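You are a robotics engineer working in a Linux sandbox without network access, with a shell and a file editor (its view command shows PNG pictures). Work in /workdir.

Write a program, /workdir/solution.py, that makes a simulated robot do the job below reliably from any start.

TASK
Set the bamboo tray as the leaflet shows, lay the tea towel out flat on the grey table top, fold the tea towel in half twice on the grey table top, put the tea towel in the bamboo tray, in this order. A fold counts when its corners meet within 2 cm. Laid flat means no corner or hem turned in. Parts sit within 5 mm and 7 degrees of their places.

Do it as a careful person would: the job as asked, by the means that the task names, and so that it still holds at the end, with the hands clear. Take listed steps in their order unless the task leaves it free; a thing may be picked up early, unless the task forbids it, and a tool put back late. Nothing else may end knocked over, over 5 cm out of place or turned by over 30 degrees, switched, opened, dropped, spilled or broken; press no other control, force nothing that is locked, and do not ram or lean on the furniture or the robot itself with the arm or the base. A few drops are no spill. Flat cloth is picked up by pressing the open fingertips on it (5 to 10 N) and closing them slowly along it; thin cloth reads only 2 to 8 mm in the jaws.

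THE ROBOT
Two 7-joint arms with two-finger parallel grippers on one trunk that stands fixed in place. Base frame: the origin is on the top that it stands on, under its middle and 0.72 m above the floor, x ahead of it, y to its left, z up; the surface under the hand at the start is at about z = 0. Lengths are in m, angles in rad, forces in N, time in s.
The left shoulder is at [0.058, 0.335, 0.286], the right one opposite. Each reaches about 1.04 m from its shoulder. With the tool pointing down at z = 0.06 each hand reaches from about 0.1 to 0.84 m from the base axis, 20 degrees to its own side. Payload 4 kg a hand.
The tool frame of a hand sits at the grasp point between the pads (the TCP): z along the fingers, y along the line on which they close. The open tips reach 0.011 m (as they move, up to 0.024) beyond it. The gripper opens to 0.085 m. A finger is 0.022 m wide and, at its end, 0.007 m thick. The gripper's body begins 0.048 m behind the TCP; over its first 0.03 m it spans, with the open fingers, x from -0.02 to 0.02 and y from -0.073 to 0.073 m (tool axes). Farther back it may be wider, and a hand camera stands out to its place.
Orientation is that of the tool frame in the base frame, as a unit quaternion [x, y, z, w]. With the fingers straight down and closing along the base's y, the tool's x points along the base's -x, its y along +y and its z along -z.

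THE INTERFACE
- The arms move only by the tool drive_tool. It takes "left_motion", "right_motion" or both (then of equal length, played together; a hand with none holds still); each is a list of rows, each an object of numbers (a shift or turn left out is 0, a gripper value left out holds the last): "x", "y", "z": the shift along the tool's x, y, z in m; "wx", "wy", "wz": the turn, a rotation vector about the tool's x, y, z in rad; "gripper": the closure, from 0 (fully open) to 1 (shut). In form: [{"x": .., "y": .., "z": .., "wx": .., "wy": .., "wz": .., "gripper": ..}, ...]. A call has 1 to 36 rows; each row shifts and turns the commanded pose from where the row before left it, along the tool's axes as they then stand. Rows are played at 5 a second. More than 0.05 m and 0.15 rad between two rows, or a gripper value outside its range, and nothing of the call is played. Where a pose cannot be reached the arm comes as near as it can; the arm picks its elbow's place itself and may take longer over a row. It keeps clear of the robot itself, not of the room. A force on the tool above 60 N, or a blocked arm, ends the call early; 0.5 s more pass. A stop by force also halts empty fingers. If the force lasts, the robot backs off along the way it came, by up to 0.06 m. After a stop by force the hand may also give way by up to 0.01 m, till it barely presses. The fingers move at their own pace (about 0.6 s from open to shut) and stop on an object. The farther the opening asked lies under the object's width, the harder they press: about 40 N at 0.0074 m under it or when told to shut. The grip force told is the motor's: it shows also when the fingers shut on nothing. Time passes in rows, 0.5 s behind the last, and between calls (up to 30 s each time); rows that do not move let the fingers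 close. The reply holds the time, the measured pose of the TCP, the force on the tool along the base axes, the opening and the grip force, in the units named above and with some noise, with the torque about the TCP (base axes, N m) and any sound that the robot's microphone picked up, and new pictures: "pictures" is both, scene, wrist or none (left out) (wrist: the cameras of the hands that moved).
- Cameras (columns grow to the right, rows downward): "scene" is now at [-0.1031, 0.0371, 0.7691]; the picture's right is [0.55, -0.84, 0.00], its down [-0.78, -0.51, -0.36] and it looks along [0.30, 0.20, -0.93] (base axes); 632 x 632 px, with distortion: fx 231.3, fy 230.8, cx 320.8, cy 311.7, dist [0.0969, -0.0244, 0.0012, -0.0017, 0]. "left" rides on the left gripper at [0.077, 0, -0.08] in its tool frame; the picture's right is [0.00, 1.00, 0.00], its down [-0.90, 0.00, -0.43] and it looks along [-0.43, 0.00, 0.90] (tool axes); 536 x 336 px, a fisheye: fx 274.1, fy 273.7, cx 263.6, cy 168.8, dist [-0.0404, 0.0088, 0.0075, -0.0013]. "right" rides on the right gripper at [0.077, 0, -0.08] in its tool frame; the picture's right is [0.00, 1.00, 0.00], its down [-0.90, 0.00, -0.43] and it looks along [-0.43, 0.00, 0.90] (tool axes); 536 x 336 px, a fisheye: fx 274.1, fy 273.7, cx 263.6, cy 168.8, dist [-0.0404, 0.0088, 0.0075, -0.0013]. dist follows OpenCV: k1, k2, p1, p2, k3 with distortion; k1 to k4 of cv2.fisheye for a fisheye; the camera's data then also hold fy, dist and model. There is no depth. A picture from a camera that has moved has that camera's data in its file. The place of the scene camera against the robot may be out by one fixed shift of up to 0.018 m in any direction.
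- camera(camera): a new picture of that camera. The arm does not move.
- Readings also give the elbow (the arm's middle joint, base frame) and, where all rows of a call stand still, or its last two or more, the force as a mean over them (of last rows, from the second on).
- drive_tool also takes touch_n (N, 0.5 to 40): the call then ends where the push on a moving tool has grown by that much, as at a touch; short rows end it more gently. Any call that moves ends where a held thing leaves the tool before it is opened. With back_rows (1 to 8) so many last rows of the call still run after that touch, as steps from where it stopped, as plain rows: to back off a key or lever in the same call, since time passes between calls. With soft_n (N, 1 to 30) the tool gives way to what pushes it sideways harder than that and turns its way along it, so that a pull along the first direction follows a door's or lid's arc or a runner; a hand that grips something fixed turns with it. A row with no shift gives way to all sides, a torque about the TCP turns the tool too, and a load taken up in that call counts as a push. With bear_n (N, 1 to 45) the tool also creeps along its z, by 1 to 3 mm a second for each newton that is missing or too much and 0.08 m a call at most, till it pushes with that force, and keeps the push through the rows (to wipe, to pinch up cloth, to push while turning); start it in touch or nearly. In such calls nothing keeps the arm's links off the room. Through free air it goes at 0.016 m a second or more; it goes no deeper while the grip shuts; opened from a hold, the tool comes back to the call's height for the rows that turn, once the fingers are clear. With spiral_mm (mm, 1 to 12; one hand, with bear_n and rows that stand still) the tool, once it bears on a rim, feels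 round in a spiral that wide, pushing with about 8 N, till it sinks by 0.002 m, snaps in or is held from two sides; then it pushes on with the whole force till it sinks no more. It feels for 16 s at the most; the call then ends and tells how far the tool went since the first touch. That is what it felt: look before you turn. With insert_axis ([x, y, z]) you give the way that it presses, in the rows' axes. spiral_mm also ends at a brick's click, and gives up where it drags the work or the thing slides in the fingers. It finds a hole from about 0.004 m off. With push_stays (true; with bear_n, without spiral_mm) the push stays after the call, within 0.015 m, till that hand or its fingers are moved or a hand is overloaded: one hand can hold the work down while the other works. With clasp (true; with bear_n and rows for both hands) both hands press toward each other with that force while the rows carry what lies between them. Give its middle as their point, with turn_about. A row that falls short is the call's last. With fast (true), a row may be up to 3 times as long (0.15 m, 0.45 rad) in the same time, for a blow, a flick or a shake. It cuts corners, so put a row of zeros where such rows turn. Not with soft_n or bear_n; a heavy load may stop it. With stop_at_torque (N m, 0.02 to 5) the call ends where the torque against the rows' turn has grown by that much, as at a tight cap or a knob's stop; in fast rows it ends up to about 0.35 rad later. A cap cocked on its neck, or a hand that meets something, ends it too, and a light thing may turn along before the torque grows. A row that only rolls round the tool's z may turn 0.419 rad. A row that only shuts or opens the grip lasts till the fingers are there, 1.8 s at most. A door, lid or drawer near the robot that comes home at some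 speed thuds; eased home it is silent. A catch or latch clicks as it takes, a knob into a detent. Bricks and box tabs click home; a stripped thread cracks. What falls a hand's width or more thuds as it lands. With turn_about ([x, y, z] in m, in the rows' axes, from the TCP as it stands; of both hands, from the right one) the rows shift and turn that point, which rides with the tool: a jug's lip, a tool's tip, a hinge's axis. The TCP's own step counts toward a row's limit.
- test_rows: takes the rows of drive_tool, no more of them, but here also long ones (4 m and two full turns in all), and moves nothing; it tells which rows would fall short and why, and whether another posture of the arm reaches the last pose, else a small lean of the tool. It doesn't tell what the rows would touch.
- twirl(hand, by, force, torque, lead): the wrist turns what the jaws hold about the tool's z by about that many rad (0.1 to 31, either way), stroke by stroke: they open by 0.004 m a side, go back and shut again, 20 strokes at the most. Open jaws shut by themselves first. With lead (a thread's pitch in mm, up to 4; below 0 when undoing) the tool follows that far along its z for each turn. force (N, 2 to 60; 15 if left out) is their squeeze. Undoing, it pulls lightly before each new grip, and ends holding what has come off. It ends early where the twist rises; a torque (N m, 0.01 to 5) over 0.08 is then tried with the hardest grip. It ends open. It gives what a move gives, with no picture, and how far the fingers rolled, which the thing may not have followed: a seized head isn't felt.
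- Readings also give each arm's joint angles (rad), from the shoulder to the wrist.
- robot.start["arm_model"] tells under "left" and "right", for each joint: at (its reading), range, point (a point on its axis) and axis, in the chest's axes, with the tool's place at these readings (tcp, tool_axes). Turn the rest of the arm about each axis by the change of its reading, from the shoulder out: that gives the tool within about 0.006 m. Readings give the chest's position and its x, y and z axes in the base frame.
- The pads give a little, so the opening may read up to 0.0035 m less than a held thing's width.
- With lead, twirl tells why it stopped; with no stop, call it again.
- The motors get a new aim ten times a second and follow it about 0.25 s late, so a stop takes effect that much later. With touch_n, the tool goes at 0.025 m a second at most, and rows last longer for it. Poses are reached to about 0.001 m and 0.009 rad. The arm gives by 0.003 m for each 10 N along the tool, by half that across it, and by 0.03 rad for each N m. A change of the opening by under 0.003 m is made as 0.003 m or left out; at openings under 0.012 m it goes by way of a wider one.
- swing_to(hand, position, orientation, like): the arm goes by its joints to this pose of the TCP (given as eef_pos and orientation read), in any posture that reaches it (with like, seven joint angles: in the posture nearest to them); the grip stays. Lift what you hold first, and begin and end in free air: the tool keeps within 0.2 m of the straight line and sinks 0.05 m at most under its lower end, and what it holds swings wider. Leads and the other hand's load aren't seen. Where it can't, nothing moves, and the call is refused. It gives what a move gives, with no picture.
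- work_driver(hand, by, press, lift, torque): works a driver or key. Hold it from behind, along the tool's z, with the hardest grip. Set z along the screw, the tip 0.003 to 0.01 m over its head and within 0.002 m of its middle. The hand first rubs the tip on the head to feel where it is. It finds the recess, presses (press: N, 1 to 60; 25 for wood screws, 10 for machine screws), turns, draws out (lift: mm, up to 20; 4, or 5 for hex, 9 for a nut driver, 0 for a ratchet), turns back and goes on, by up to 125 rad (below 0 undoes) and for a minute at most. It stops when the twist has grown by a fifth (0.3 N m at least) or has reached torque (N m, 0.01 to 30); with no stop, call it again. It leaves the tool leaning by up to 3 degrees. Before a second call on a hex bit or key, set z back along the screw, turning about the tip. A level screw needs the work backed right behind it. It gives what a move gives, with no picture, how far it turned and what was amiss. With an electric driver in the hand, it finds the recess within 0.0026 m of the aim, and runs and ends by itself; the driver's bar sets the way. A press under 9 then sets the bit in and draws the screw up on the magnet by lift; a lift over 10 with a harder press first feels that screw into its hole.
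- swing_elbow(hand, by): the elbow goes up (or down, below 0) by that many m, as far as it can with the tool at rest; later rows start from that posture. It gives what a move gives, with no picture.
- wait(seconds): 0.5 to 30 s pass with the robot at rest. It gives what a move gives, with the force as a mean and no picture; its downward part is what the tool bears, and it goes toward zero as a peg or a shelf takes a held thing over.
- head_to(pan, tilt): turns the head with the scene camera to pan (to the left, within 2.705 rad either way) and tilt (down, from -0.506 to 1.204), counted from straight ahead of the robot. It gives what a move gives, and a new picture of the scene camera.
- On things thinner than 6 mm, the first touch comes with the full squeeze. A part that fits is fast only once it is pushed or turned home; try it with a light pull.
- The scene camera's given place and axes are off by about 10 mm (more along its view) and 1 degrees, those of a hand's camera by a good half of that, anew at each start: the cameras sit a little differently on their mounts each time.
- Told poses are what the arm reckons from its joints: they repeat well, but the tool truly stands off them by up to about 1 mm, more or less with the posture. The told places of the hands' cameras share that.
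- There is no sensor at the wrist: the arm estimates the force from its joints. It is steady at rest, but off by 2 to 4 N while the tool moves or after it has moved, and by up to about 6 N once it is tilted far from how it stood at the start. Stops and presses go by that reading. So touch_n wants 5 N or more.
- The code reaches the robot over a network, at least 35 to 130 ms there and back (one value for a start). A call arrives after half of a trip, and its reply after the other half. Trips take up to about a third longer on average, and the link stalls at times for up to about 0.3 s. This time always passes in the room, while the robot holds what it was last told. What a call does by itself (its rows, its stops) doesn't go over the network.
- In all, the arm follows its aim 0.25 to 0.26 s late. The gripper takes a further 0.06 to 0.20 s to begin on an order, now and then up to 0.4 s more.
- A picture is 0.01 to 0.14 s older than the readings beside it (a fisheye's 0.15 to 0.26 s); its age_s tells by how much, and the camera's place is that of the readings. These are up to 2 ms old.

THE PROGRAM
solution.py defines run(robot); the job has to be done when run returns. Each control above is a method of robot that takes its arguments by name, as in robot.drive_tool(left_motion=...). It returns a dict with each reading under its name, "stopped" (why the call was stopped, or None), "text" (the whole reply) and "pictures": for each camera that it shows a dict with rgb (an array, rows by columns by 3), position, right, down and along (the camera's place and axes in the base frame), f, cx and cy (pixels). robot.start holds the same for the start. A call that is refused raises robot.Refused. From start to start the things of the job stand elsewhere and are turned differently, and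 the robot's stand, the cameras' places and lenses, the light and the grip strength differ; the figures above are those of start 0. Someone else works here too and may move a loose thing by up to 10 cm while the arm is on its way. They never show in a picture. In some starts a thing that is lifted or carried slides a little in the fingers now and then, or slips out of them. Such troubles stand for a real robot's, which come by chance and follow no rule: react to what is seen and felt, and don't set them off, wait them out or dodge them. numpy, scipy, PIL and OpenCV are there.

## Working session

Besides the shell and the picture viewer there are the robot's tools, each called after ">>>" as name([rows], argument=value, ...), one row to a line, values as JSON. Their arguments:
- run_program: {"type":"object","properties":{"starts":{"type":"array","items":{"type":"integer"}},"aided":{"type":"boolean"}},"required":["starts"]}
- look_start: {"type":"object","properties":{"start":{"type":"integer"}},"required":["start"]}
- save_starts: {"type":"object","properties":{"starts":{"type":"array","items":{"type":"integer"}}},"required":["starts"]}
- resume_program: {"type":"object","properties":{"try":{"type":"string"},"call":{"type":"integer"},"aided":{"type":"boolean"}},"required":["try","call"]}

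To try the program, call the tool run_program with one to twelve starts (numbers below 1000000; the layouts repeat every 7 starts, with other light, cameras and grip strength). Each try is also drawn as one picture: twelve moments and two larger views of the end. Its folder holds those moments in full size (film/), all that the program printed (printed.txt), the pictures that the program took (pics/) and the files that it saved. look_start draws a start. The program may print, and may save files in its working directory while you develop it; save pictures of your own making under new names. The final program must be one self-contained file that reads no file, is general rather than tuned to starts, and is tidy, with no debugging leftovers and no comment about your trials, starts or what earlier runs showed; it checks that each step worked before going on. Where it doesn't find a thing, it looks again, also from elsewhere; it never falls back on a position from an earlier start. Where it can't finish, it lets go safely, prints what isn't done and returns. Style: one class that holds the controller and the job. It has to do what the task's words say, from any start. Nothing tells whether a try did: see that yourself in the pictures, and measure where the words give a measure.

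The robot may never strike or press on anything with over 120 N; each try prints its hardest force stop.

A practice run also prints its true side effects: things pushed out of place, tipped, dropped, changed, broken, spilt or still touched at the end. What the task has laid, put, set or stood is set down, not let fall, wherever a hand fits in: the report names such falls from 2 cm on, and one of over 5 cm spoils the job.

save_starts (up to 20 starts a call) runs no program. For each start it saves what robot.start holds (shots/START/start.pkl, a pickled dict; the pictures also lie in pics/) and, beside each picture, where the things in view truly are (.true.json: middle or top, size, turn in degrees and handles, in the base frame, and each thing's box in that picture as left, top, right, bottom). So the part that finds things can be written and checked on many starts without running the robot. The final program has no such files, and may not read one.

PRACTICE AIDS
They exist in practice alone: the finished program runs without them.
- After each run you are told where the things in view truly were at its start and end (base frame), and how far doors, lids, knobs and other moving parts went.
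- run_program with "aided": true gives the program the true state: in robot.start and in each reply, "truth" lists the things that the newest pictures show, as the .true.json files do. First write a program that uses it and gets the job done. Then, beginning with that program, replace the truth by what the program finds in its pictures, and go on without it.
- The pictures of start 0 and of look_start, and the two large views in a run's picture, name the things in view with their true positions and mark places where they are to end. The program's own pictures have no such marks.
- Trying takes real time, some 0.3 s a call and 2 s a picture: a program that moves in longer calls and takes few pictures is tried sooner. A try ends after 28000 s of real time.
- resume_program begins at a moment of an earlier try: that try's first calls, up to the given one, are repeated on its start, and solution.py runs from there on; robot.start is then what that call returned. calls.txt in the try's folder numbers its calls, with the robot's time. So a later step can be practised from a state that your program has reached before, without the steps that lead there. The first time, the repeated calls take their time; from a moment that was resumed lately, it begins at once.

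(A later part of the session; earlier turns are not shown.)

```bash
cd /workdir; cat src/00_head.py src/05_init.py src/10_motion.py src/20_camera.py src/25_table.py src/30_tray.py
```

```text
"""Sets a tea tasting tray as its leaflet shows, then spreads, folds and stows the tea towel.

A pose is [x, y, z, yaw, lean_x, lean_y] in the base frame: the fingers point down, the hand's
camera stands out toward yaw, and the fingertips are tipped along the lean vector (rad).
"""
from itertools import combinations, takewhile

import cv2
import numpy as np
from scipy import ndimage
from scipy.optimize import least_squares
from scipy.sparse.csgraph import connected_components
from scipy.spatial.transform import Rotation

UP = np.array([0.0, 0.0, 1.0])
HANDS = ("left", "right")


class TeaTrayJob:
    WRIST = 0.31

    # The tray in its own axes: half sides, heights, and the wells from the largest to the smallest.
    TRAY = np.array([0.13, 0.16])
    RIM, BLOCK, FLOOR = 0.024, 0.018, 0.006
    WELLS = np.array([[-0.0931, 0.1155], [-0.0143, 0.1155], [0.0534, 0.1155], [0.1063, 0.1155]])
    WELL_RADII = (0.0288, 0.0208, 0.0167, 0.0116)
    RECESS = np.array([0.0, -0.041])
    BOARD = np.array([0.115, 0.075])

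    # The parts in the leaflet's order. A part is known by the circles (rings) that it shows at the
    # height rim; it is gripped with the fingertips depth below its top, and ends with its foot at seat.
    PARTS = {
        "cup": dict(height=0.062, rim=0.062, rings=(0.0283, 0.024), grip=0.055, depth=0.03, well=0, seat=0.006),
        "infuser": dict(height=0.052, rim=0.052, rings=(0.029, 0.0272), grip=0.058, depth=0.013, well=0, seat=0.026,
                        into="cup"),
        "lid": dict(height=0.029, rim=0.011, rings=(0.0293,), grip=0.0156, depth=0.014, well=0, seat=0.071,
                    into="infuser"),
        "bowl": dict(height=0.042, rim=0.042, rings=(0.029, 0.026), grip=0.0565, depth=0.018, well=1, seat=0.006,
                     tint=(-1.0, 2.0, -1.0)),
        "jar": dict(height=0.052, rim=0.051, rings=(0.015,), grip=0.031, depth=0.026, well=2, seat=0.006),
        "timer": dict(height=0.072, rim=0.072, rings=(0.0108,), grip=0.022, depth=0.028, well=3, seat=0.006,
                      tint=(-0.5, 0.0, 0.5)),
    }

    # The towel's stripes cross in a lattice of this pitch and count, and run on to a hem by one of these margins.
    PITCH, LATTICE, MARGINS = 0.04, (9, 7), np.array([0.0145, 0.026])
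    # The pixel of the towel's maps, and the opening for a pinch.
    PIXEL, PINCH = 0.002, 0.038

    def __init__(self, robot):
        self.robot = robot
        self.state = robot.start
        self.arms = robot.start["arm_model"]
        self.mounts = {camera: np.zeros(6) for camera in HANDS + ("scene",)}
        self.edge = None
        self.tray = None
        self.board = None
        self.board_home = None
        self.loose = {}
        self.placed = []
        self.held = []
        self.deeper = 0.0
        self.random = np.random.default_rng(0)

    # ------------------------------------------------------------------ geometry

    @staticmethod
    def wrap(angle):
        return (angle + np.pi) % (2 * np.pi) - np.pi

    @staticmethod
    def heading(angle):
        return np.stack([np.cos(angle), np.sin(angle)], -1)

    @staticmethod
    def bearing(vector):
        return np.arctan2(vector[..., 1], vector[..., 0])

    @staticmethod
    def turned(points, angle):
        c, s = np.cos(angle), np.sin(angle)
        return np.asarray(points, float) @ np.array([[c, s], [-s, c]])

    @staticmethod
    def lifted(points, z):
        points = np.asarray(points, float)
        return np.concatenate([points, np.broadcast_to(z, points.shape[:-1])[..., None]], -1)

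    @staticmethod
    def pose(xy, z, yaw, lean=(0.0, 0.0)):
        return np.array([xy[0], xy[1], z, yaw, lean[0], lean[1]], float)

    @staticmethod
    def raised(pose, by):
        return pose + [0, 0, by, 0, 0, 0]

    @staticmethod
    def tool_axes(pose):
        c, s = np.cos(pose[3]), np.sin(pose[3])
        upright = np.array([[c, s, 0], [s, -c, 0], [0, 0, -1]])
        return Rotation.from_rotvec([pose[5], -pose[4], 0]).as_matrix() @ upright

    @staticmethod
    def tip_reach(width):
        """How far the fingertips stand out beyond the TCP at this opening."""
        return 0.024 - 0.013 * (width / 0.085) ** 2.6

    # ------------------------------------------------------------------ arms

    def here(self, hand):
        axes = Rotation.from_quat(self.state[hand + "_orientation"]).as_matrix()
        lean = axes[:2, 2] / np.sinc(np.arccos(np.clip(-axes[2, 2], -1, 1)) / np.pi)
        upright = Rotation.from_rotvec([-lean[1], lean[0], 0]).as_matrix() @ axes
        return np.r_[self.state[hand + "_eef_pos"], self.bearing(upright[:, 0]), lean]

    def width(self, hand):
        return self.state[hand + "_width"]

    def foot(self, hand):
        """Where the arm stands on the table."""
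        return np.add(self.arms[hand]["point"][0], self.state["chest position"])[:2]

    def outward(self, hand, pose):
        """The bearing of the wrist from the arm's foot."""
        return self.bearing(pose[:2] - self.WRIST * self.tool_axes(pose)[:2, 2] - self.foot(hand))

    def forward_kinematics(self, hand, joints):
        arm = self.arms[hand]
        turn, shift = np.eye(3), np.array(self.state["chest position"], float)
        points, axes = [], []
        for point, axis, rest, angle in zip(arm["point"], arm["axis"], arm["at"], joints):
            points.append(turn @ point + shift)
            axes.append(turn @ axis)
            turn = turn @ cv2.Rodrigues(np.multiply(axis, angle - rest))[0]
            shift = points[-1] - turn @ point
        return turn @ arm["tcp"] + shift, turn @ np.transpose(arm["tool_axes"]), np.array(points), np.array(axes)

    def posture(self, hand, pose):
        """Joint angles that reach the pose with the elbow up, or None."""
        sense, out = self.arms[hand]["axis"][0][2], self.outward(hand, pose)
        joints = np.array([sense * out, 0.6, 0, 1.5, 0, 1.0, sense * self.wrap(pose[3] - out)])
        low, high = np.transpose(self.arms[hand]["range"])
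        wanted = self.tool_axes(pose)
        for _ in range(30):
            tcp, tool, points, axes = self.forward_kinematics(hand, joints)
            error = np.r_[pose[:3] - tcp, 0.3 * Rotation.from_matrix(wanted @ tool.T).as_rotvec()]
            if np.linalg.norm(error) < 1e-3:
                return joints
            jacobian = np.vstack([np.cross(axes, tcp - points).T, 0.3 * axes.T])
            jacobian[:, 2] = 0
            joints += jacobian.T @ np.linalg.solve(jacobian @ jacobian.T + 1e-3 * np.eye(6), error)
            joints = np.clip(joints, low + 0.03, high - 0.03)
        return None

    def reachable(self, hand, pose, level=False):
        """The pose, leaned as little as the arm needs to reach it; if level, both fingertips stay equally high."""
        away = self.heading(self.bearing(pose[:2] - self.foot(hand)))
        if np.linalg.norm(pose[:2] - self.foot(hand)) < 0.35:
            away = -away
        if level:
            away = self.heading(pose[3]) * np.sign(away @ self.heading(pose[3]))
        for lean in np.arange(0, 0.3 if level else 1.1, 0.04):
            leaned = pose + np.r_[0, 0, 0, 0, lean * away]
            if self.posture(hand, leaned) is not None:
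                return leaned
        return pose

    def unwound(self, hand, poses):
        """The present pose and the given ones, with yaws that keep the last joint off its stops."""
        path = [self.here(hand)]
        out = self.outward(hand, path[0])
        joint = self.arms[hand]["axis"][0][2] * self.state[hand + "_joint angles"][6]
        twist = joint + self.wrap(path[0][3] - out - joint)
        for pose in poses:
            new_out = self.outward(hand, pose)
            new_twist = self.wrap(pose[3] - new_out)
            path.append(np.r_[pose[:3], path[-1][3] + new_twist - twist + self.wrap(new_out - out), pose[4:]])
            out, twist = new_out, new_twist

    def drive(self, rows, **options):
        """Plays rows for one hand or both; False if the robot stopped early."""
        for first in range(0, len(next(iter(rows.values()))), 36):
            motion = {hand + "_motion": part[first:first + 36] for hand, part in rows.items()}
            self.state = self.robot.drive_tool(**motion, **options)
            if self.state["stopped"]:
                return False
        return True

    def follow(self, ways, step=0.04, opening=None, gradually=False, **options):
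        """Takes each hand in ways through its poses, in step with the other, by at most step a row."""
        paths = {hand: self.unwound(hand, poses) for hand, poses in ways.items()}
        legs = np.diff(list(paths.values()), axis=1)
        needed = np.maximum(np.linalg.norm(legs[..., :3], axis=-1) / step,
                            np.linalg.norm(legs[..., 3:], axis=-1) / min(0.13, 4 * step))
        counts = np.maximum(1, np.ceil(needed.max(0))).astype(int)
        rows = {}
        for hand, path in paths.items():
            poses = [path[0]]
            for start, end, count in zip(path, path[1:], counts):
                poses.extend(np.linspace(start, end, count + 1)[1:])
            rows[hand] = []
            for start, end in zip(poses, poses[1:]):
                axes = self.tool_axes(start)
                turn = Rotation.from_matrix(axes.T @ self.tool_axes(end)).as_rotvec()
                values = np.r_[axes.T @ (end - start)[:3], turn].tolist()
                rows[hand].append(dict(zip(("x", "y", "z", "wx", "wy", "wz"), values)))
            if opening is not None:
                widths = np.linspace(self.width(hand), opening, len(poses) if gradually else 2)[1:]
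                for row, width in zip(rows[hand], widths):
                    row["gripper"] = self.closure(width)
        return self.drive(rows, **options)

    def move(self, hand, *poses, **options):
        return self.follow({hand: poses}, **options)

    def miss(self, hand, pose):
        return np.linalg.norm(self.here(hand)[:3] - pose[:3])

    def swing(self, hand, pose):
        """Goes to a pose in free air by the joints, which also brings the elbow up."""
        joints = self.posture(hand, pose)
        if joints is None:
            return False
        try:
            self.state = self.robot.swing_to(
                hand=hand, position=pose[:3].tolist(), like=joints.tolist(),
                orientation=Rotation.from_matrix(self.tool_axes(pose)).as_quat().tolist())
        except self.robot.Refused:
            return False
        return self.miss(hand, pose) < 0.01

    @staticmethod
    def closure(opening):
        return float(np.clip(1 - opening / 0.085, 0, 1))

    def set_opening(self, hands, opening, rows=1):
        """Opens or shuts the fingers, the more slowly the more rows it is spread over."""
        motion = {hand: [{"gripper": self.closure(width)}
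                         for width in np.linspace(self.width(hand), opening, rows + 1)[1:]] for hand in hands}
        self.drive(motion)


    # ------------------------------------------------------------------ cameras

    def look(self, camera):
        """A picture taken once the arms have settled."""
        self.state = self.robot.wait(seconds=0.5)
        view = dict(self.robot.camera(camera=camera)["pictures"][camera], camera=camera)
        if camera in HANDS:
            view.update(pose=self.here(camera), width=self.width(camera))
        return view

    def viewpoint(self, hand, target, distance, yaw):
        """A pose within reach from which the hand's camera has the target in the middle of its free view."""
        away = self.heading(self.bearing(target[:2] - self.foot(hand)))
        if np.linalg.norm(target[:2] - self.foot(hand)) < 0.35:
            away = -away
        for tip in np.arange(0, 1.1, 0.06):
            pose = self.pose(target, 0, yaw, tip * away)
            pose[:3] = target - self.tool_axes(pose) @ [0.05 - 0.25 * distance, 0, distance]
            if self.posture(hand, pose) is not None:
                break
        return pose

    def look_at(self, hand, target, distance, yaw):
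        self.move(hand, self.viewpoint(hand, target, distance, yaw))
        return self.look(hand)

    def camera_frame(self, view, mount=None):
        mount = self.mounts[view["camera"]] if mount is None else mount
        axes = np.column_stack([view["right"], view["down"], view["along"]])
        return view["position"] + axes @ mount[:3], axes @ cv2.Rodrigues(mount[3:])[0]

    def project(self, view, points):
        position, axes = self.camera_frame(view)
        x, y, z = np.moveaxis((points - position) @ axes, -1, 0)
        k = view["dist"]
        if view["model"] == "fisheye":
            radius = np.hypot(x, y) + 1e-9
            angle = np.arctan2(radius, z)
            scale = angle * np.polyval([k[3], k[2], k[1], k[0], 1], angle ** 2) / radius
            a, b, outside = x * scale, y * scale, angle > 1.08
        else:
            x, y = x / np.maximum(z, 0.01), y / np.maximum(z, 0.01)
            square = x * x + y * y
            scale = np.polyval([k[4], k[1], k[0], 1], square)
            a = x * scale + 2 * k[2] * x * y + k[3] * (square + 2 * x * x)
            b = y * scale + 2 * k[3] * x * y + k[2] * (square + 2 * y * y)
            outside = square > 3.5
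        pixels = np.stack([view["f"] * a + view["cx"], view["fy"] * b + view["cy"]], -1)
        return np.where(outside[..., None], -99.0, pixels)

    def unhidden(self, view):
        """The picture as floats, blank (NaN) where the camera's own fingers stand in it."""
        picture = view["rgb"].astype(np.float32)
        if view["camera"] in HANDS:
            gap, tip = view["width"] / 2, self.tip_reach(view["width"])
            links = [(0.0125, gap - 0.001, gap + 0.009, tip + 0.001), (0.0125, gap - 0.001, gap + 0.016, tip - 0.038),
                     (0.021, 0.7 * gap - 0.008, 0.6 * gap + 0.042, -0.042), (0.021, 0, 0.07, -0.056)]
            hidden = np.zeros(picture.shape[:2], np.uint8)
            for side in (-1, 1):
                for pair in zip(links, links[1:]):
                    box = np.array([[x, side * y, z] for half, *ys, z in pair for x in (-half, half) for y in ys])
                    pixels = self.project(view, view["pose"][:3] + box @ self.tool_axes(view["pose"]).T)
                    cv2.fillConvexPoly(hidden, cv2.convexHull(pixels[pixels[:, 0] > -99].astype(np.int32)), 1)
            picture[hidden > 0] = np.nan
        return picture

    def sample(self, view, points):
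        """The colours that the picture shows at a two-dimensional array of points; NaN where it shows none."""
        pixels = self.project(view, points).astype(np.float32)
        return cv2.remap(self.unhidden(view), pixels, None, cv2.INTER_LINEAR, borderValue=(np.nan,) * 3)

    @staticmethod
    def grid(centre, half, pitch):
        """Points round the centre, with x growing along the columns and y along the rows."""
        steps = np.arange(-round(half / pitch), round(half / pitch) + 1) * pitch
        return np.stack(np.meshgrid(steps, steps), -1) + centre[:2]

    @staticmethod
    def brightness(colours):
        return colours.mean(-1) / (np.nansum(colours) / (np.isfinite(colours).sum() + 1) + 1)

    @staticmethod
    def warmth(colours):
        return (colours[..., 0] - colours[..., 2]) / (colours.sum(-1) + 20)

    def edge_points(self, view, shade, points, normals, reach):
        """Where the shade rises most steeply along each normal, and whether that is a clear edge."""
        steps = np.linspace(-reach, reach, 41)
        normals = self.lifted(normals, 0)
        profiles = shade(self.sample(view, points[:, None] + steps[:, None] * normals[:, None]))
        slopes = ndimage.gaussian_filter1d(profiles, max(1, 0.016 / reach), axis=1, order=1, mode="nearest")
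        seen = np.isfinite(slopes).all(1)
        slopes = np.nan_to_num(slopes)
        best = slopes[:, 1:-1].argmax(1) + 1
        before, peak, after = (slopes[np.arange(len(points)), best + k] for k in (-1, 0, 1))
        shifts = steps[best] + np.clip((before - after) / (2 * (before - 2 * peak + after) - 1e-9), -1, 1) * reach / 20
        return points + shifts[:, None] * normals, seen & (peak > 0.001) & (peak > before) & (peak > after)

    @staticmethod
    def outlines(mask):
        return cv2.findContours(mask.astype(np.uint8), cv2.RETR_EXTERNAL, cv2.CHAIN_APPROX_NONE)[0]

    def best_rectangle(self, mask, points, size):
        """Middle and turn (x, y, yaw) of the patch in the mask that is a rectangle of these half sides, or None."""
        best, least = None, 0.022
        for outline in self.outlines(ndimage.binary_opening(mask, iterations=2)):
            corners = points[outline[:, 0, 1], outline[:, 0, 0]].astype(np.float32)
            middle, sides, turn = cv2.minAreaRect(corners)
            for halves, quarter in ((sides, 0), (sides[::-1], 90)):
                error = np.abs(np.divide(halves, 2) - size).max()
                if error < least and cv2.contourArea(corners) > 0.55 * sides[0] * sides[1]:
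                    best, least = np.r_[middle, np.radians(turn + quarter)], error
        return best

    # ------------------------------------------------------------------ the table

    def spot(self, along, inward):
        """The point so far along the table's free edge, counted from the robot, and so far in from that edge."""
        return self.turned(np.stack([along, np.add(inward, self.edge[1])], -1), self.edge[0])

    def on_table(self, points):
        """The inverse of spot."""
        return self.turned(np.asarray(points)[..., :2], -self.edge[0]) - [0, self.edge[1]]

    def over(self, along, inward, z, yaw=0.0, lean=0.0, toward=0.0):
        """A pose given on the table, with its angles in degrees from the free edge's direction."""
        yaw, toward = self.edge[0] + np.radians([yaw, toward])
        return self.pose(self.spot(along, inward), z, yaw, np.radians(lean) * self.heading(toward))

    def spot_edge(self, view):
        """Finds the table's free edge roughly: the longest straight step to the dark floor, on the robot's right."""
        points = self.grid(np.array([0.45, 0.0]), 0.6, 0.005)
        shade = self.brightness(self.sample(view, self.lifted(points, 0)))
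        slopes = np.nan_to_num(np.stack([ndimage.gaussian_filter(shade, 1, order=o) for o in ((0, 1), (1, 0))], -1))
        lines = []
        for angle in np.radians(np.arange(0, 90, 0.5)):
            inward = self.heading(angle + np.pi / 2)
            votes, bounds = np.histogram(points @ inward, 50, (-0.7, -0.2), weights=np.tanh(10 * slopes @ inward))
            lines.append((votes.max(), angle, bounds[votes.argmax()] + 0.005))
        self.edge = np.array(max(lines)[1:])
        return max(lines)[0] > 100

    def fit_edge(self, views):
        """Measures the free edge closely; False if it doesn't show as a straight line."""
        along = np.arange(0.1, 0.7, 0.01)
        normals = np.tile(self.heading(self.edge[0] + np.pi / 2), (len(along), 1))
        for reach in (0.06, 0.008):
            points = self.lifted(self.spot(along, 0 * along), 0)
            edges = [self.edge_points(view, self.brightness, points, normals, reach) for view in views]
            found = np.vstack([places[clear, :2] for places, clear in edges])
            if len(found) < 20:
                return False
            fit = least_squares(lambda edge: found @ self.heading(edge[0] + np.pi / 2) - edge[1], self.edge,
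                                loss="cauchy", f_scale=reach / 8)
            self.edge = fit.x
        return np.median(np.abs(fit.fun)) < 0.002

    def table_colour(self, view):
        """The colour that the grey table top has in this picture."""
        along, inward = np.meshgrid(np.arange(-0.1, 0.95, 0.01), np.arange(0.01, 0.46, 0.01))
        colours = self.sample(view, self.lifted(self.spot(along, inward), 0)).reshape(-1, 3)
        colours = colours[np.isfinite(colours).all(1)]
        warmth = self.warmth(colours)
        return np.median(colours[warmth <= np.percentile(warmth, 25) + 0.01], axis=0)

    # ------------------------------------------------------------------ the tray

    def on_tray(self, points, tray=None):
        tray = self.tray if tray is None else tray
        return tray[:2] + self.turned(points, tray[2])

    def spot_tray(self, view):
        """Finds the tray roughly by its colour, and its end with the wells by their shade."""
        points = self.grid(np.array([0.65, 0.3]), 0.55, 0.003)
        warmth = self.warmth(self.sample(view, self.lifted(points, 0.012)))
        tray = self.best_rectangle(warmth - np.nanpercentile(warmth, 30) > 0.15, points, self.TRAY)
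        if tray is None:
            return False

        def likeness(candidate):
            if self.tray is not None:
                return np.cos(candidate[2] - self.tray[2])
            return sum(self.ring_scores([view], self.on_tray(well, candidate), 0.012, self.BLOCK, [radius])[1].max()
                       for well, radius in zip(self.WELLS, self.WELL_RADII))

        self.tray = max((tray, tray + [0, 0, np.pi]), key=likeness)
        return True

    def tray_edges(self, view, reach, wells):
        """Edges of the tray's outline and of the given wells: tray points, normals, camera rays and weights."""
        position, axes = self.camera_frame(view)
        eye = self.turned(position[:2] - self.tray[:2], -self.tray[2])
        features = []
        for normal in self.heading(np.arange(4) * np.pi / 2):
            side = normal * self.TRAY + np.outer(np.linspace(-0.9, 0.9, 25), self.turned(normal, np.pi / 2) * self.TRAY)
            top = np.where(side[:, 1] > 0.07, self.BLOCK, self.RIM) * ((eye - side) @ normal < 0)
            features.append((side, top, np.tile(normal, (25, 1)), lambda colours: -self.warmth(colours), 0.15))
        circle = self.heading(np.arange(40) * np.pi / 20)
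        for well in wells:
            features.append((self.WELLS[well] + self.WELL_RADII[well] * circle, self.BLOCK, circle, self.brightness, 1))
        edges = []
        for points, z, normals, shade, weight in features:
            found, clear = self.edge_points(view, shade, self.lifted(self.on_tray(points), z),
                                            self.turned(normals, self.tray[2]), reach)
            weights = weight / np.linalg.norm(found - position, axis=1)
            edges.append(np.column_stack([self.lifted(points, z), normals, (found - position) @ axes, weights])[clear])
        return np.split(np.vstack(edges), [3, 5, 8], axis=1)

    def fit_tray(self, views, wells, calibrate=False):
        """Fits the tray's place, and if asked the camera's mount, to its edges; False if they don't agree."""
        camera = views[0]["camera"]

        def misses(values, edges):
            parts = []
            for view, (points, normals, rays, weights) in zip(views, edges):
                position, axes = self.camera_frame(view, values[3:] if calibrate else None)
                rays = rays @ axes.T
                found = position[:2] + rays[:, :2] * (points[:, 2:] - position[2]) / rays[:, 2:]
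                offsets = self.turned(found - values[:2], -values[2]) - points[:, :2]
                parts.append((offsets * normals).sum(1) * weights[:, 0])
            return np.concatenate(parts + [0.05 * values[3:]])

        for reach in (0.025, 0.012, 0.006, 0.004, 0.003):
            edges = [self.tray_edges(view, reach, wells if reach < 0.01 else ()) for view in views]
            if sum(len(points) for points, *_ in edges) < 25 * len(views):
                return False
            fit = least_squares(misses, np.r_[self.tray, self.mounts[camera] if calibrate else []], args=(edges,),
                                loss="soft_l1", f_scale=reach / 5)
            self.tray = fit.x[:3]
            if calibrate:
                self.mounts[camera] = fit.x[3:]
        return np.median(np.abs(fit.fun)) < 0.003

    def calibrate(self, hand, sights):
        """Finds how the hand's camera sits on its mount, from views of the empty wells."""
        for _ in range(3):
            self.swing(hand, self.viewpoint(hand, self.lifted(self.tray[:2], 0), 0.28, self.tray[2] - 0.3))
            if self.spot_tray(self.look(hand)):
                views = [self.look_at(hand, self.lifted(self.on_tray(target), self.BLOCK), distance, self.tray[2] + yaw)
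                         for *target, distance, yaw in sights]
                if self.fit_tray(views, range(4), calibrate=True):
                    return
            self.mounts[hand] = np.zeros(6)
            self.spot_tray(self.look("scene"))
        raise RuntimeError("the tray's wells could not be measured")

    def find_tray(self, wells=()):
        """Finds the tray anew from above."""
        for distance, turn in ((0.22, -1.2), (0.32, -0.3), (0.32, 1.0), (0.32, -2.0)):
            view = self.look_at("left", self.lifted(self.on_tray([0, 0.02]), 0), distance, self.edge[0] + turn)
            if self.spot_tray(view) and self.fit_tray([view], wells):
                return
        raise RuntimeError("the tray was not found")
```

```bash
cd /workdir; cat src/35_rings.py src/40_board.py; ls runs/066_start130 runs/066_start130/pics | head -100; grep -n NOTE runs/066_start130/log.txt | head -60
```

```text
    # ------------------------------------------------------------------ round parts

    def ring_scores(self, views, centre, reach, z, radii, tint=None):
        """Points round the centre, and for each how well circles about it at height z follow edges in all views."""
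        pitch = 0.001
        margin = round(max(radii) / pitch) + 4
        points = self.grid(centre, reach + margin * pitch, pitch)
        offsets = self.grid(np.zeros(2), margin * pitch, pitch)
        ring = sum(np.exp(-0.5 * ((np.linalg.norm(offsets, axis=-1) - radius) / (0.8 * pitch)) ** 2) for radius in radii)
        ring = (ring / ring.sum()).astype(np.float32)
        kernels = np.moveaxis(self.heading(2 * self.bearing(offsets)), -1, 0).astype(np.float32) * ring
        total, seen = 0, 0
        for view in views:
            colours = np.log(self.sample(view, self.lifted(points, z)) + 15)
            if tint is not None:
                colours = (colours @ np.float32(tint))[..., None]
            gx, gy = (ndimage.gaussian_filter(colours, (0.8, 0.8, 0), order=order) for order in ((0, 1, 0), (1, 0, 0)))
            energy = (gx * gx + gy * gy).sum(-1)
            strongest = ndimage.maximum_filter(np.nan_to_num(energy), 5)
            weight = 1 / (strongest + 0.03 * np.sqrt(strongest) + 1e-6)
            for part, kernel in zip((gx * gx - gy * gy, 2 * gx * gy), kernels):
                total = total + cv2.filter2D(np.nan_to_num(part.sum(-1) * weight), -1, kernel)
            seen = seen + cv2.filter2D(np.isfinite(energy).astype(np.float32), -1, ring)
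        inner = np.s_[margin:-margin, margin:-margin]
        return points[inner], (total / np.maximum(seen, 0.6 * len(views)))[inner]

    @staticmethod
    def peak(points, scores):
        """The place and the height of the highest score."""
        top = points.reshape(-1, 2)[scores.argmax()]
        weights = np.maximum(scores - 0.8 * scores.max(), 0) * (np.linalg.norm(points - top, axis=-1) < 0.003) + 1e-12
        return np.average(points, (0, 1), np.dstack([weights] * 2)), scores.max()

    def part_scores(self, views, name, foot, reach):
        part = self.PARTS[name]
        return self.ring_scores(views, foot, reach, foot[2] + part["rim"], part["rings"], part.get("tint"))

    def part_near(self, views, name, foot, reach=0.008):
        """Where the part's foot stands if that is close to the given place, else None."""
        place, score = self.peak(*self.part_scores(views, name, foot, reach))
        self.note('near',name,place-foot[:2],score)
        return np.r_[place, foot[2]] if score > 0.22 and np.abs(place - foot[:2]).max() < reach - 0.002 else None

    def seat_of(self, name):
        part = self.PARTS[name]
        return np.r_[self.on_tray(self.WELLS[part["well"]]), part["seat"]]

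    def free_wells(self):
        return [well for well in range(4) if all(self.PARTS[name]["well"] != well for name in self.placed)]

    def standing(self):
        """The foot of each part that is known to stand somewhere."""
        return {**self.loose, **{name: self.seat_of(name) for name in self.placed}}

    def find_parts(self, target, wanted):
        """Looks round the target from three sides for the parts that are not yet placed, the plainest first."""
        yaw = self.bearing(target - self.foot("left"))
        views = [self.look_at("left", self.lifted(target, 0.03), 0.24, yaw + turn) for turn in (1.4, 0, -1.4)]
        self.loose = {}
        for name in ("lid", "timer", "cup", "bowl", "jar", "infuser"):
            if name in self.placed:
                continue
            finds = []
            for z in (0.0, self.FLOOR):
                points, scores = self.part_scores(views, name, self.lifted(target, z), 0.2)
                for other, foot in self.standing().items():
                    apart = self.PARTS[name]["rings"][0] + self.PARTS[other]["rings"][0] - 0.012
                    scores[np.linalg.norm(points - foot[:2], axis=-1) < apart] = 0
                place, score = self.peak(points, scores)
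                finds.append((score, *place, z))
            self.note('find',name,*max(finds))
            if max(finds)[0] > 0.25:
                self.loose[name] = np.array(max(finds)[1:])
        return wanted in self.loose

    def search_parts(self, wanted, last_seen):
        """Finds the part: near where it was last seen, else anywhere on the free table."""
        others = [self.spot(along, inward) for along, inward in ((0.3, 0.14), (0.55, 0.2), (0.2, 0.3), (0.45, 0.3))]
        if not any(self.find_parts(target[:2], wanted) for target in [last_seen] + others):
            raise RuntimeError(f"the {wanted} was not found standing on the table")

    def hand_points(self, pose, width):
        """Points on the fingers, the gripper's body and its camera."""
        gap, tip = width / 2, self.tip_reach(width)
        slices = [(0.011, gap, tip), (0.011, gap + 0.007, tip), (0.011, gap + 0.016, tip - 0.038),
                  (0.02, 0.6 * gap + 0.042, -0.042), (0.02, 0.073, -0.05), (0.035, 0.035, -0.05), (0.035, 0, -0.05)]
        points = [[x, y, z] for half, out, z in slices for x in (-half, 0, half) for y in (-out, out)]
        points += [[x, y, -0.065] for x in (0.055, 0.08, 0.1) for y in (-0.022, 0, 0.022)]
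        return pose[:3] + np.array(points) @ self.tool_axes(pose).T

    def clearance(self, points, but=()):
        """The least gap between the points and the tray's rim or a standing part."""
        inside = np.abs(self.turned(points[:, :2] - self.tray[:2], -self.tray[2])) - self.TRAY
        gaps = [np.maximum(np.abs(inside.max(1) + 0.005) - 0.005, points[:, 2] - self.RIM)]
        for name, foot in self.standing().items():
            if name not in but:
                part = self.PARTS[name]
                apart = np.linalg.norm(points[:, :2] - foot[:2], axis=1)
                for radius, top in ((part["rings"][0], part["rim"] + 0.002), (part["grip"] / 2, part["height"])):
                    gaps.append(np.maximum(apart - radius, points[:, 2] - foot[2] - top))
        return np.min(gaps)

    def roomy_yaw(self, tcp, width, liked, but=()):
        """The yaw near the liked one that leaves the left hand the most room at this place."""
        def merit(turn):
            pose = self.pose(tcp, tcp[2], liked + turn)
            twist = abs(self.wrap(pose[3] - self.outward("left", pose)))
            return min(self.clearance(self.hand_points(pose, width), but), 0.012) - 0.002 * abs(turn) - (twist > 2.7)

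        return liked + max(np.radians(np.arange(-180, 180, 10)), key=merit)

    def carrying_height(self, start, end):
        """How high a carried part's foot has to be to pass from start to end."""
        way = np.linspace(start[:2], end[:2], 40)
        tops = [foot[2] + self.PARTS[other]["height"] for other, foot in self.standing().items()
                if np.linalg.norm(way - foot[:2], axis=1).min() < self.PARTS[other]["rings"][0] + 0.05]
        return max(tops + [self.RIM]) + 0.02

    def rise(self, hand, z):
        pose = self.here(hand)
        self.move(hand, self.reachable(hand, self.pose(pose, max(z, pose[2]), pose[3], pose[4:])), step=0.03)

    def pick_part(self, name):
        """Grips the part where it stands; gives its foot's place in the tool's axes, or None if it isn't held."""
        part, foot = self.PARTS[name], self.loose.pop(name)
        opening = min(0.085, part["grip"] + 0.024)
        above = part["height"] - part["depth"] + self.tip_reach(part["grip"])
        yaw = self.roomy_yaw(foot + above * UP, opening, self.tray[2] - 0.5)
        hover = self.pose(foot[:2] - 0.012 * self.heading(yaw), max(0.11, foot[2] + part["height"] + 0.055), yaw)
        self.rise("left", 0.15)
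        self.move("left", self.pose(hover, 0.15, yaw), hover, opening=opening)
        foot = self.part_near([self.look("left")], name, foot)
        if foot is None:
            return None
        self.move("left", self.pose(foot, hover[2] - 0.012, yaw))
        if not self.move("left", self.pose(foot, foot[2] + above, yaw), step=0.005, touch_n=7):
            return None
        self.set_opening(["left"], 0, rows=4)
        if not self.holds(name):
            self.set_opening(["left"], opening, rows=2)
            return None
        pose = self.here("left")
        return (foot - pose[:3]) @ self.tool_axes(pose) * [1, 0, 1]

    def holds(self, name):
        return abs(self.width("left") - self.PARTS[name]["grip"]) < 0.004

    def carry(self, held, yaw, *feet, **options):
        """Takes the foot of the held part through these places."""
        axes = self.tool_axes(self.pose((0, 0), 0, yaw))
        return self.move("left", *(np.r_[foot - axes @ held, yaw, 0, 0] for foot in feet), **options)

    def lower(self, held, yaw, foot):
        """Lowers the held part toward this place till it touches; gives how far above the place that was."""
        self.carry(held, yaw, foot - 0.006 * UP, step=0.002, touch_n=5)
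        return self.here("left")[2] - held[2] - foot[2]

    def mouth_for(self, view, name):
        """Where the part is to enter its well or vessel, if that shows where it is expected."""
        part, seat = self.PARTS[name], self.seat_of(name)
        if "into" in part:
            foot = self.part_near([view], part["into"], self.seat_of(part["into"]))
            if foot is None:
                return None
            return np.r_[foot[:2] + np.clip(seat - foot, -0.001, 0.001)[:2], foot[2] + self.PARTS[part["into"]]["height"]]
        place, score = self.peak(*self.ring_scores([view], seat, 0.008, self.BLOCK, [self.WELL_RADII[part["well"]]]))
        self.note('well',name,place-seat[:2],score)
        return np.r_[place, self.BLOCK] if score > 0.3 and np.abs(place - seat[:2]).max() < 0.006 else None

    def place_part(self, name, held):
        """Carries the held part to its seat and lets it go there; False if it was lost or would not go in."""
        part = self.PARTS[name]
        below = [other for other in self.placed if self.PARTS[other]["well"] == part["well"]]
        top = max([self.RIM] + [self.PARTS[other]["seat"] + self.PARTS[other]["height"] for other in below])
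        for _ in range(3):
            seat = self.seat_of(name)
            yaw = self.roomy_yaw(seat + held[2] * UP, part["grip"] + 0.02, self.tray[2], below)
            beside = self.on_tray(self.WELLS[part["well"]] - [0.01, 0.085])
            high = max(self.carrying_height(self.here("left"), beside), top + 0.02)
            self.rise("left", high + held[2])
            self.carry(held, yaw, self.lifted(beside, high), self.lifted(beside, top + 0.02), step=0.03)
            if not self.holds(name):
                return False
            mouth = self.mouth_for(self.look("left"), name)
            if mouth is not None:
                break
            self.find_tray()
        else:
            return False
        self.carry(held, yaw, self.lifted(mouth[:2], top + 0.02), mouth + 0.014 * UP, step=0.02)
        if not self.holds(name):
            return False
        allowed = 0.0035
        short = self.lower(held, yaw, self.lifted(mouth[:2], seat[2]))
        self.note('short',name,short)
        if allowed < short < mouth[2] - seat[2] + 0.006 and self.holds(name):
            self.drive({"left": [{}, {}]}, bear_n=8, spiral_mm=3)
            short = self.here("left")[2] - held[2] - seat[2]
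            self.note('short',name,short,self.state['stopped'] or '')
        if not (-0.004 < short < allowed and self.holds(name)):
            return False
        self.set_opening(["left"], part["grip"] + 0.02, rows=3)
        return True

    def set_aside(self, name, held):
        """Stands the held part on the flat floor of the tray's recess, where it can be gripped anew."""
        yaw, spot = self.here("left")[3], self.lifted(self.on_tray(self.RECESS), self.FLOOR)
        high = self.carrying_height(self.here("left"), spot)
        self.rise("left", high + held[2])
        self.carry(held, yaw, self.lifted(spot[:2], high), spot + 0.02 * UP, step=0.03)
        if self.holds(name):
            self.lower(held, yaw, spot - 0.006 * UP)
        self.set_opening(["left"], self.PARTS[name]["grip"] + 0.02, rows=3)

    def is_seated(self, name):
        """Looks at the part from close above, and at the tray from afar; a part beside its seat counts as loose."""
        part, seat, yaw = self.PARTS[name], self.seat_of(name), self.here("left")[3]
        high = max(0.135, seat[2] + part["height"] + 0.06)
        self.rise("left", high)
        for turn in (0, 1.5):
            facing = yaw - turn * np.sign(self.wrap(yaw - self.outward("left", self.here("left"))))
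            self.move("left", self.pose(seat[:2] - 0.012 * self.heading(facing), high, facing), opening=0.085)
            view = self.look("left")
            self.find_tray([well for well in self.free_wells() if well != part["well"]])
            seat = self.seat_of(name)
            foot = self.part_near([view], name, seat, 0.014)
            if foot is not None:
                self.loose[name] = foot
                if np.linalg.norm(foot - seat) < (0.0045 if "into" in part else 0.0036):
                    return True
        return False

    def set_part(self, name):
        """Sets the part in its place; one that has once gone astray may lean, and is first stood on a flat floor."""
        last_seen, astray = self.spot(0.3, 0.14), False
        for _ in range(8):
            if name not in self.loose:
                self.rise("left", 0.18)
                self.search_parts(name, last_seen)
            last_seen = self.loose[name]
            held = self.pick_part(name)
            if held is None:
                continue
            may_lean = astray and np.linalg.norm(last_seen[:2] - self.on_tray(self.RECESS)) > 0.04
            if not may_lean and self.place_part(name, held):
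                if self.is_seated(name):
                    self.placed.append(name)
                    del self.loose[name]
                    return
                last_seen = self.seat_of(name)
            else:
                if self.holds(name):
                    self.set_aside(name, held)
                last_seen = self.here("left")
                self.rise("left", 0.18)
                self.set_opening(["left"], 0.085)
            astray = True
        raise RuntimeError(f"the {name} could not be set in its place")

    def note(self, *a):
        log('NOTE', *[x if isinstance(x, str) else r3(x, 4) for x in a])

    def mark(self, tag):
        mark(self, tag)

    # ------------------------------------------------------------------ the parts board

    def slide(self, start, way, force):
        """Sets the right hand's open fingertips on something flat and takes it along through the way's poses."""
        self.move("right", self.raised(start, 0.1), self.raised(start, 0.04), opening=0.085)
        self.move("right", start, step=0.004, touch_n=5)
        self.drive({"right": [{}, {}]}, bear_n=force)
        z = self.here("right")[2]
        self.move("right", *(self.pose(pose, z, pose[3]) for pose in way), step=0.02, bear_n=force)
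        self.rise("right", 0.07)

    def find_board(self, expected):
        """The middle and turn of the empty board, which is darker and browner than the table."""
        for distance, turn in ((0.25, -1.4), (0.33, -0.6), (0.33, 0.6)):
            target = self.spot(max(self.on_table(expected)[0], 0.12), 0.14)
            view = self.look_at("right", self.lifted(target, 0), distance, self.edge[0] + turn)
            points = self.grid(target, 0.36, 0.002)
            colours = self.sample(view, self.lifted(points, self.FLOOR))
            warmth = self.warmth(colours) - self.warmth(self.table_colour(view))
            board = self.best_rectangle((warmth > 0.045) & (warmth < 0.16), points, self.BOARD)
            if board is not None:
                return np.r_[board[:2], self.edge[0] + self.wrap(2 * (board[2] - self.edge[0])) / 2]
        raise RuntimeError("the parts board was not found")

    def move_board(self, goal):
        """Slides the board to the goal (x, y, yaw), by its end that is farther from the robot."""
        for _ in range(4):
            start, end = (self.pose(place[:2] + 0.07 * self.heading(place[2]), 0, place[2]) for place in (self.board, goal))
            self.slide(start, [end], 12)
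            self.board = self.find_board(goal)
            self.note('board',self.board,goal)
            if np.linalg.norm(self.board[:2] - goal[:2]) < 0.02 and abs(self.board[2] - goal[2]) < 0.2:
                return
        raise RuntimeError("the parts board could not be slid")
runs/066_start130:
calls.txt
film
film.png
log.txt
p0002_scene.pkl
p0006_right.pkl
p0009_right.pkl
p0012_right.pkl
p0015_right.pkl
p0018_right.pkl
p0021_right.pkl
p0025_left.pkl
p0028_left.pkl
p0031_left.pkl
p0034_left.pkl
p0037_left.pkl
p0040_left.pkl
p0043_left.pkl
p0046_left.pkl
p0049_left.pkl
p0052_left.pkl
p0056_left.pkl
p0063_left.pkl
p0070_left.pkl
p0073_left.pkl
p0077_left.pkl
p0084_left.pkl
p0091_left.pkl
p0094_left.pkl
p0098_left.pkl
p0105_left.pkl
p0112_left.pkl
p0115_left.pkl
p0119_left.pkl
p0130_left.pkl
p0133_left.pkl
p0136_left.pkl
p0139_left.pkl
p0142_left.pkl
p0145_left.pkl
p0148_left.pkl
p0151_left.pkl
p0154_left.pkl
p0157_left.pkl
p0160_left.pkl
p0163_left.pkl
p0166_left.pkl
p0169_left.pkl
p0172_left.pkl
pics
printed.txt
solution.py
start.pkl

runs/066_start130/pics:
000_left.json
000_left.png
000_right.json
000_right.png
000_scene.json
000_scene.png
002_scene.json
002_scene.png
008_right.json
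008_right.png
012_right.json
012_right.png
015_right.json
015_right.png
019_right.json
019_right.png
022_right.json
022_right.png
026_right.json
026_right.png
031_left.json
031_left.png
035_left.json
035_left.png
038_left.json
038_left.png
042_left.json
042_left.png
046_left.json
046_left.png
049_left.json
049_left.png
053_left.json
053_left.png
057_left.json
057_left.png
061_left.json
061_left.png
064_left.json
064_left.png
070_left.json
070_left.png
078_left.json
078_left.png
44:NOTE CAL [0.5611, 0.337, 0.7845] [0.0039, 0.0029, -0.0072, -0.0057, -0.0032, 0.0034] [-0.0004, -0.005, 0.0057, -0.0021, -0.0052, 0.0065]
54:NOTE find lid 0.6398 0.4077 0.0148 0.006
55:NOTE find timer 0.4224 0.3444 0.0742 0.006
56:NOTE find cup 0.5675 0.4082 0.1226 0.006
57:NOTE find bowl 0.2998 0.3398 -0.0448 0.006
58:NOTE find jar 0.4064 0.4705 0.0643 0.006
59:NOTE find infuser 0.4314 0.288 0.0183 0.006
64:NOTE near cup [0.0, 0.0004] 0.5474
72:NOTE well cup [0.0001, -0.0] 0.5581
75:NOTE short cup -0.0
84:NOTE near cup [0.0007, -0.0004] 0.543
89:NOTE near infuser [0.0002, 0.0009] 0.3414
97:NOTE near cup [0.0005, -0.0004] 0.5226
100:NOTE short infuser -0.0001
109:NOTE near infuser [0.0005, -0.0029] 0.3295
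114:NOTE near lid [0.0005, 0.0003] 0.6084
122:NOTE near infuser [0.0009, -0.0029] 0.38
125:NOTE short lid 0.0002
134:NOTE near lid [0.0002, -0.0031] 0.5857
139:NOTE near bowl [-0.0007, 0.0016] 0.479
157:NOTE find timer 0.1733 0.3812 0.1416 0.006
158:NOTE find bowl 0.0609 0.5437 0.4888 0.0
159:NOTE find jar 0.2013 0.5262 0.4449 0.0
169:NOTE find timer 0.4373 0.3443 0.0745 0.006
170:NOTE find bowl 0.1819 0.3268 -0.0054 0.0
171:NOTE find jar 0.4326 0.4705 0.0643 0.006
181:NOTE find timer 0.3649 0.3429 0.0738 0.006
182:NOTE find bowl 0.0659 0.5616 0.4562 0.0
183:NOTE find jar 0.2939 0.4736 0.0721 0.0
193:NOTE find timer 0.3839 0.3428 0.0746 0.006
194:NOTE find bowl 0.1845 0.3207 0.004 0.0
195:NOTE find jar 0.2011 0.3598 0.0783 0.0
205:NOTE find timer 0.363 0.3446 0.0753 0.006
206:NOTE find bowl 0.0602 0.4866 0.4365 0.0
207:NOTE find jar 0.3208 0.5101 0.435 0.0
209:NOTE X done 284.9
```

```bash
cd /workdir; sed -n 134,156p runs/066_start130/log.txt | cut -c1-250; ls runs/066_start130/pics | tail -50; cat runs/066_start130/printed.txt | tail
```

```text
NOTE near lid [0.0002, -0.0031] 0.5857
116 drive_tool t184/306  l[0.6358, -0.1433, 0.2199] w0.0852 F[0.7, 0.5, -1.0] q[-0.3, 0.5, -0.4, 1.5, 0.2, 1.2, 0.2] 
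117 drive_tool t187/311  l[0.1976, -0.2656, 0.1111] w0.0811 F[-1.2, -0.7, 0.3] q[0.8, 0.6, -0.3, 1.7, 0.2, 0.8, -1.4] 
118 wait t188/312 {'seconds': 0.5} 
119 camera left
NOTE near bowl [-0.0007, 0.0016] 0.479
120 drive_tool t189/315  l[0.2092, -0.2705, 0.0975] w0.0811 F[-0.4, -0.4, 0.8] q[0.7, 0.6, -0.3, 1.7, 0.2, 0.8, -1.4] 
121 drive_tool t192/318 {'touch_n': 7} l[0.2094, -0.2707, 0.0491] w0.0811 F[0.0, -1.0, 0.7] q[0.8, 0.7, -0.3, 1.8, 0.3, 0.7, -1.5] 
122 drive_tool t194/322  l[0.2094, -0.2707, 0.0493] w0.0564 F[-0.1, -1.7, 0.7] q[0.8, 0.7, -0.3, 1.8, 0.3, 0.7, -1.5] 
123 drive_tool t195/327  l[0.2095, -0.2705, 0.142] w0.0 F[0.9, 0.4, -1.0] q[0.7, 0.6, -0.3, 1.7, 0.2, 0.9, -1.4] stopped in row 4 (left hand): the held thing left the tool; the commanded pose is now the measured one
124 drive_tool t199/333  l[0.6108, -0.1284, 0.0877] w0.0 F[0.6, 1.5, 0.6] q[-0.1, 0.6, -0.1, 1.8, 0.1, 0.8, -0.8] 
125 drive_tool t201/336  l[0.6107, -0.1282, 0.1805] w0.0 F[-0.5, 0.2, 0.9] q[-0.1, 0.5, -0.2, 1.6, 0.1, 1.0, -0.8] 
126 drive_tool t202/338  l[0.6108, -0.1283, 0.1801] w0.0852 F[-0.5, -0.1, 0.5] q[-0.1, 0.5, -0.2, 1.6, 0.1, 1.0, -0.8] 
127 drive_tool t203/340  l[0.6108, -0.1283, 0.1801] w0.0852 F[-0.5, -0.2, 0.6] q[-0.1, 0.5, -0.2, 1.6, 0.1, 1.0, -0.8] 
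128 drive_tool t205/342  l[0.6185, -0.1228, 0.2703] w0.0852 F[-0.9, -0.2, 0.3] q[-0.1, 0.4, -0.0, 1.5, 0.0, 1.3, -1.4] 
129 wait t206/344 {'seconds': 0.5} 
130 camera left
131 drive_tool t209/350  l[0.6179, -0.1351, 0.2698] w0.0852 F[0.6, -0.3, 0.6] q[-0.2, 0.4, -0.3, 1.4, 0.1, 1.3, -0.1] 
132 wait t210/351 {'seconds': 0.5} 
133 camera left
134 drive_tool t213/356  l[0.6053, -0.1363, 0.2697] w0.0852 F[-1.0, -0.8, -0.5] q[-0.4, 0.5, -0.6, 1.5, 0.3, 1.3, 1.1] 
135 wait t214/358 {'seconds': 0.5} 
136 camera left
091_left.json
091_left.png
095_left.json
095_left.png
104_left.json
104_left.png
112_left.json
112_left.png
116_left.json
116_left.png
120_left.json
120_left.png
128_left.json
128_left.png
136_left.json
136_left.png
140_left.json
140_left.png
144_left.json
144_left.png
157_left.json
157_left.png
160_left.json
160_left.png
164_left.json
164_left.png
167_left.json
167_left.png
171_left.json
171_left.png
174_left.json
174_left.png
178_left.json
178_left.png
181_left.json
181_left.png
184_left.json
184_left.png
188_left.json
188_left.png
191_left.json
191_left.png
194_left.json
194_left.png
198_left.json
198_left.png
201_left.json
201_left.png
204_left.json
204_left.png
Not done: the tray is not set, nor the tea towel folded and put in it (the bowl was not found standing on the table).
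```

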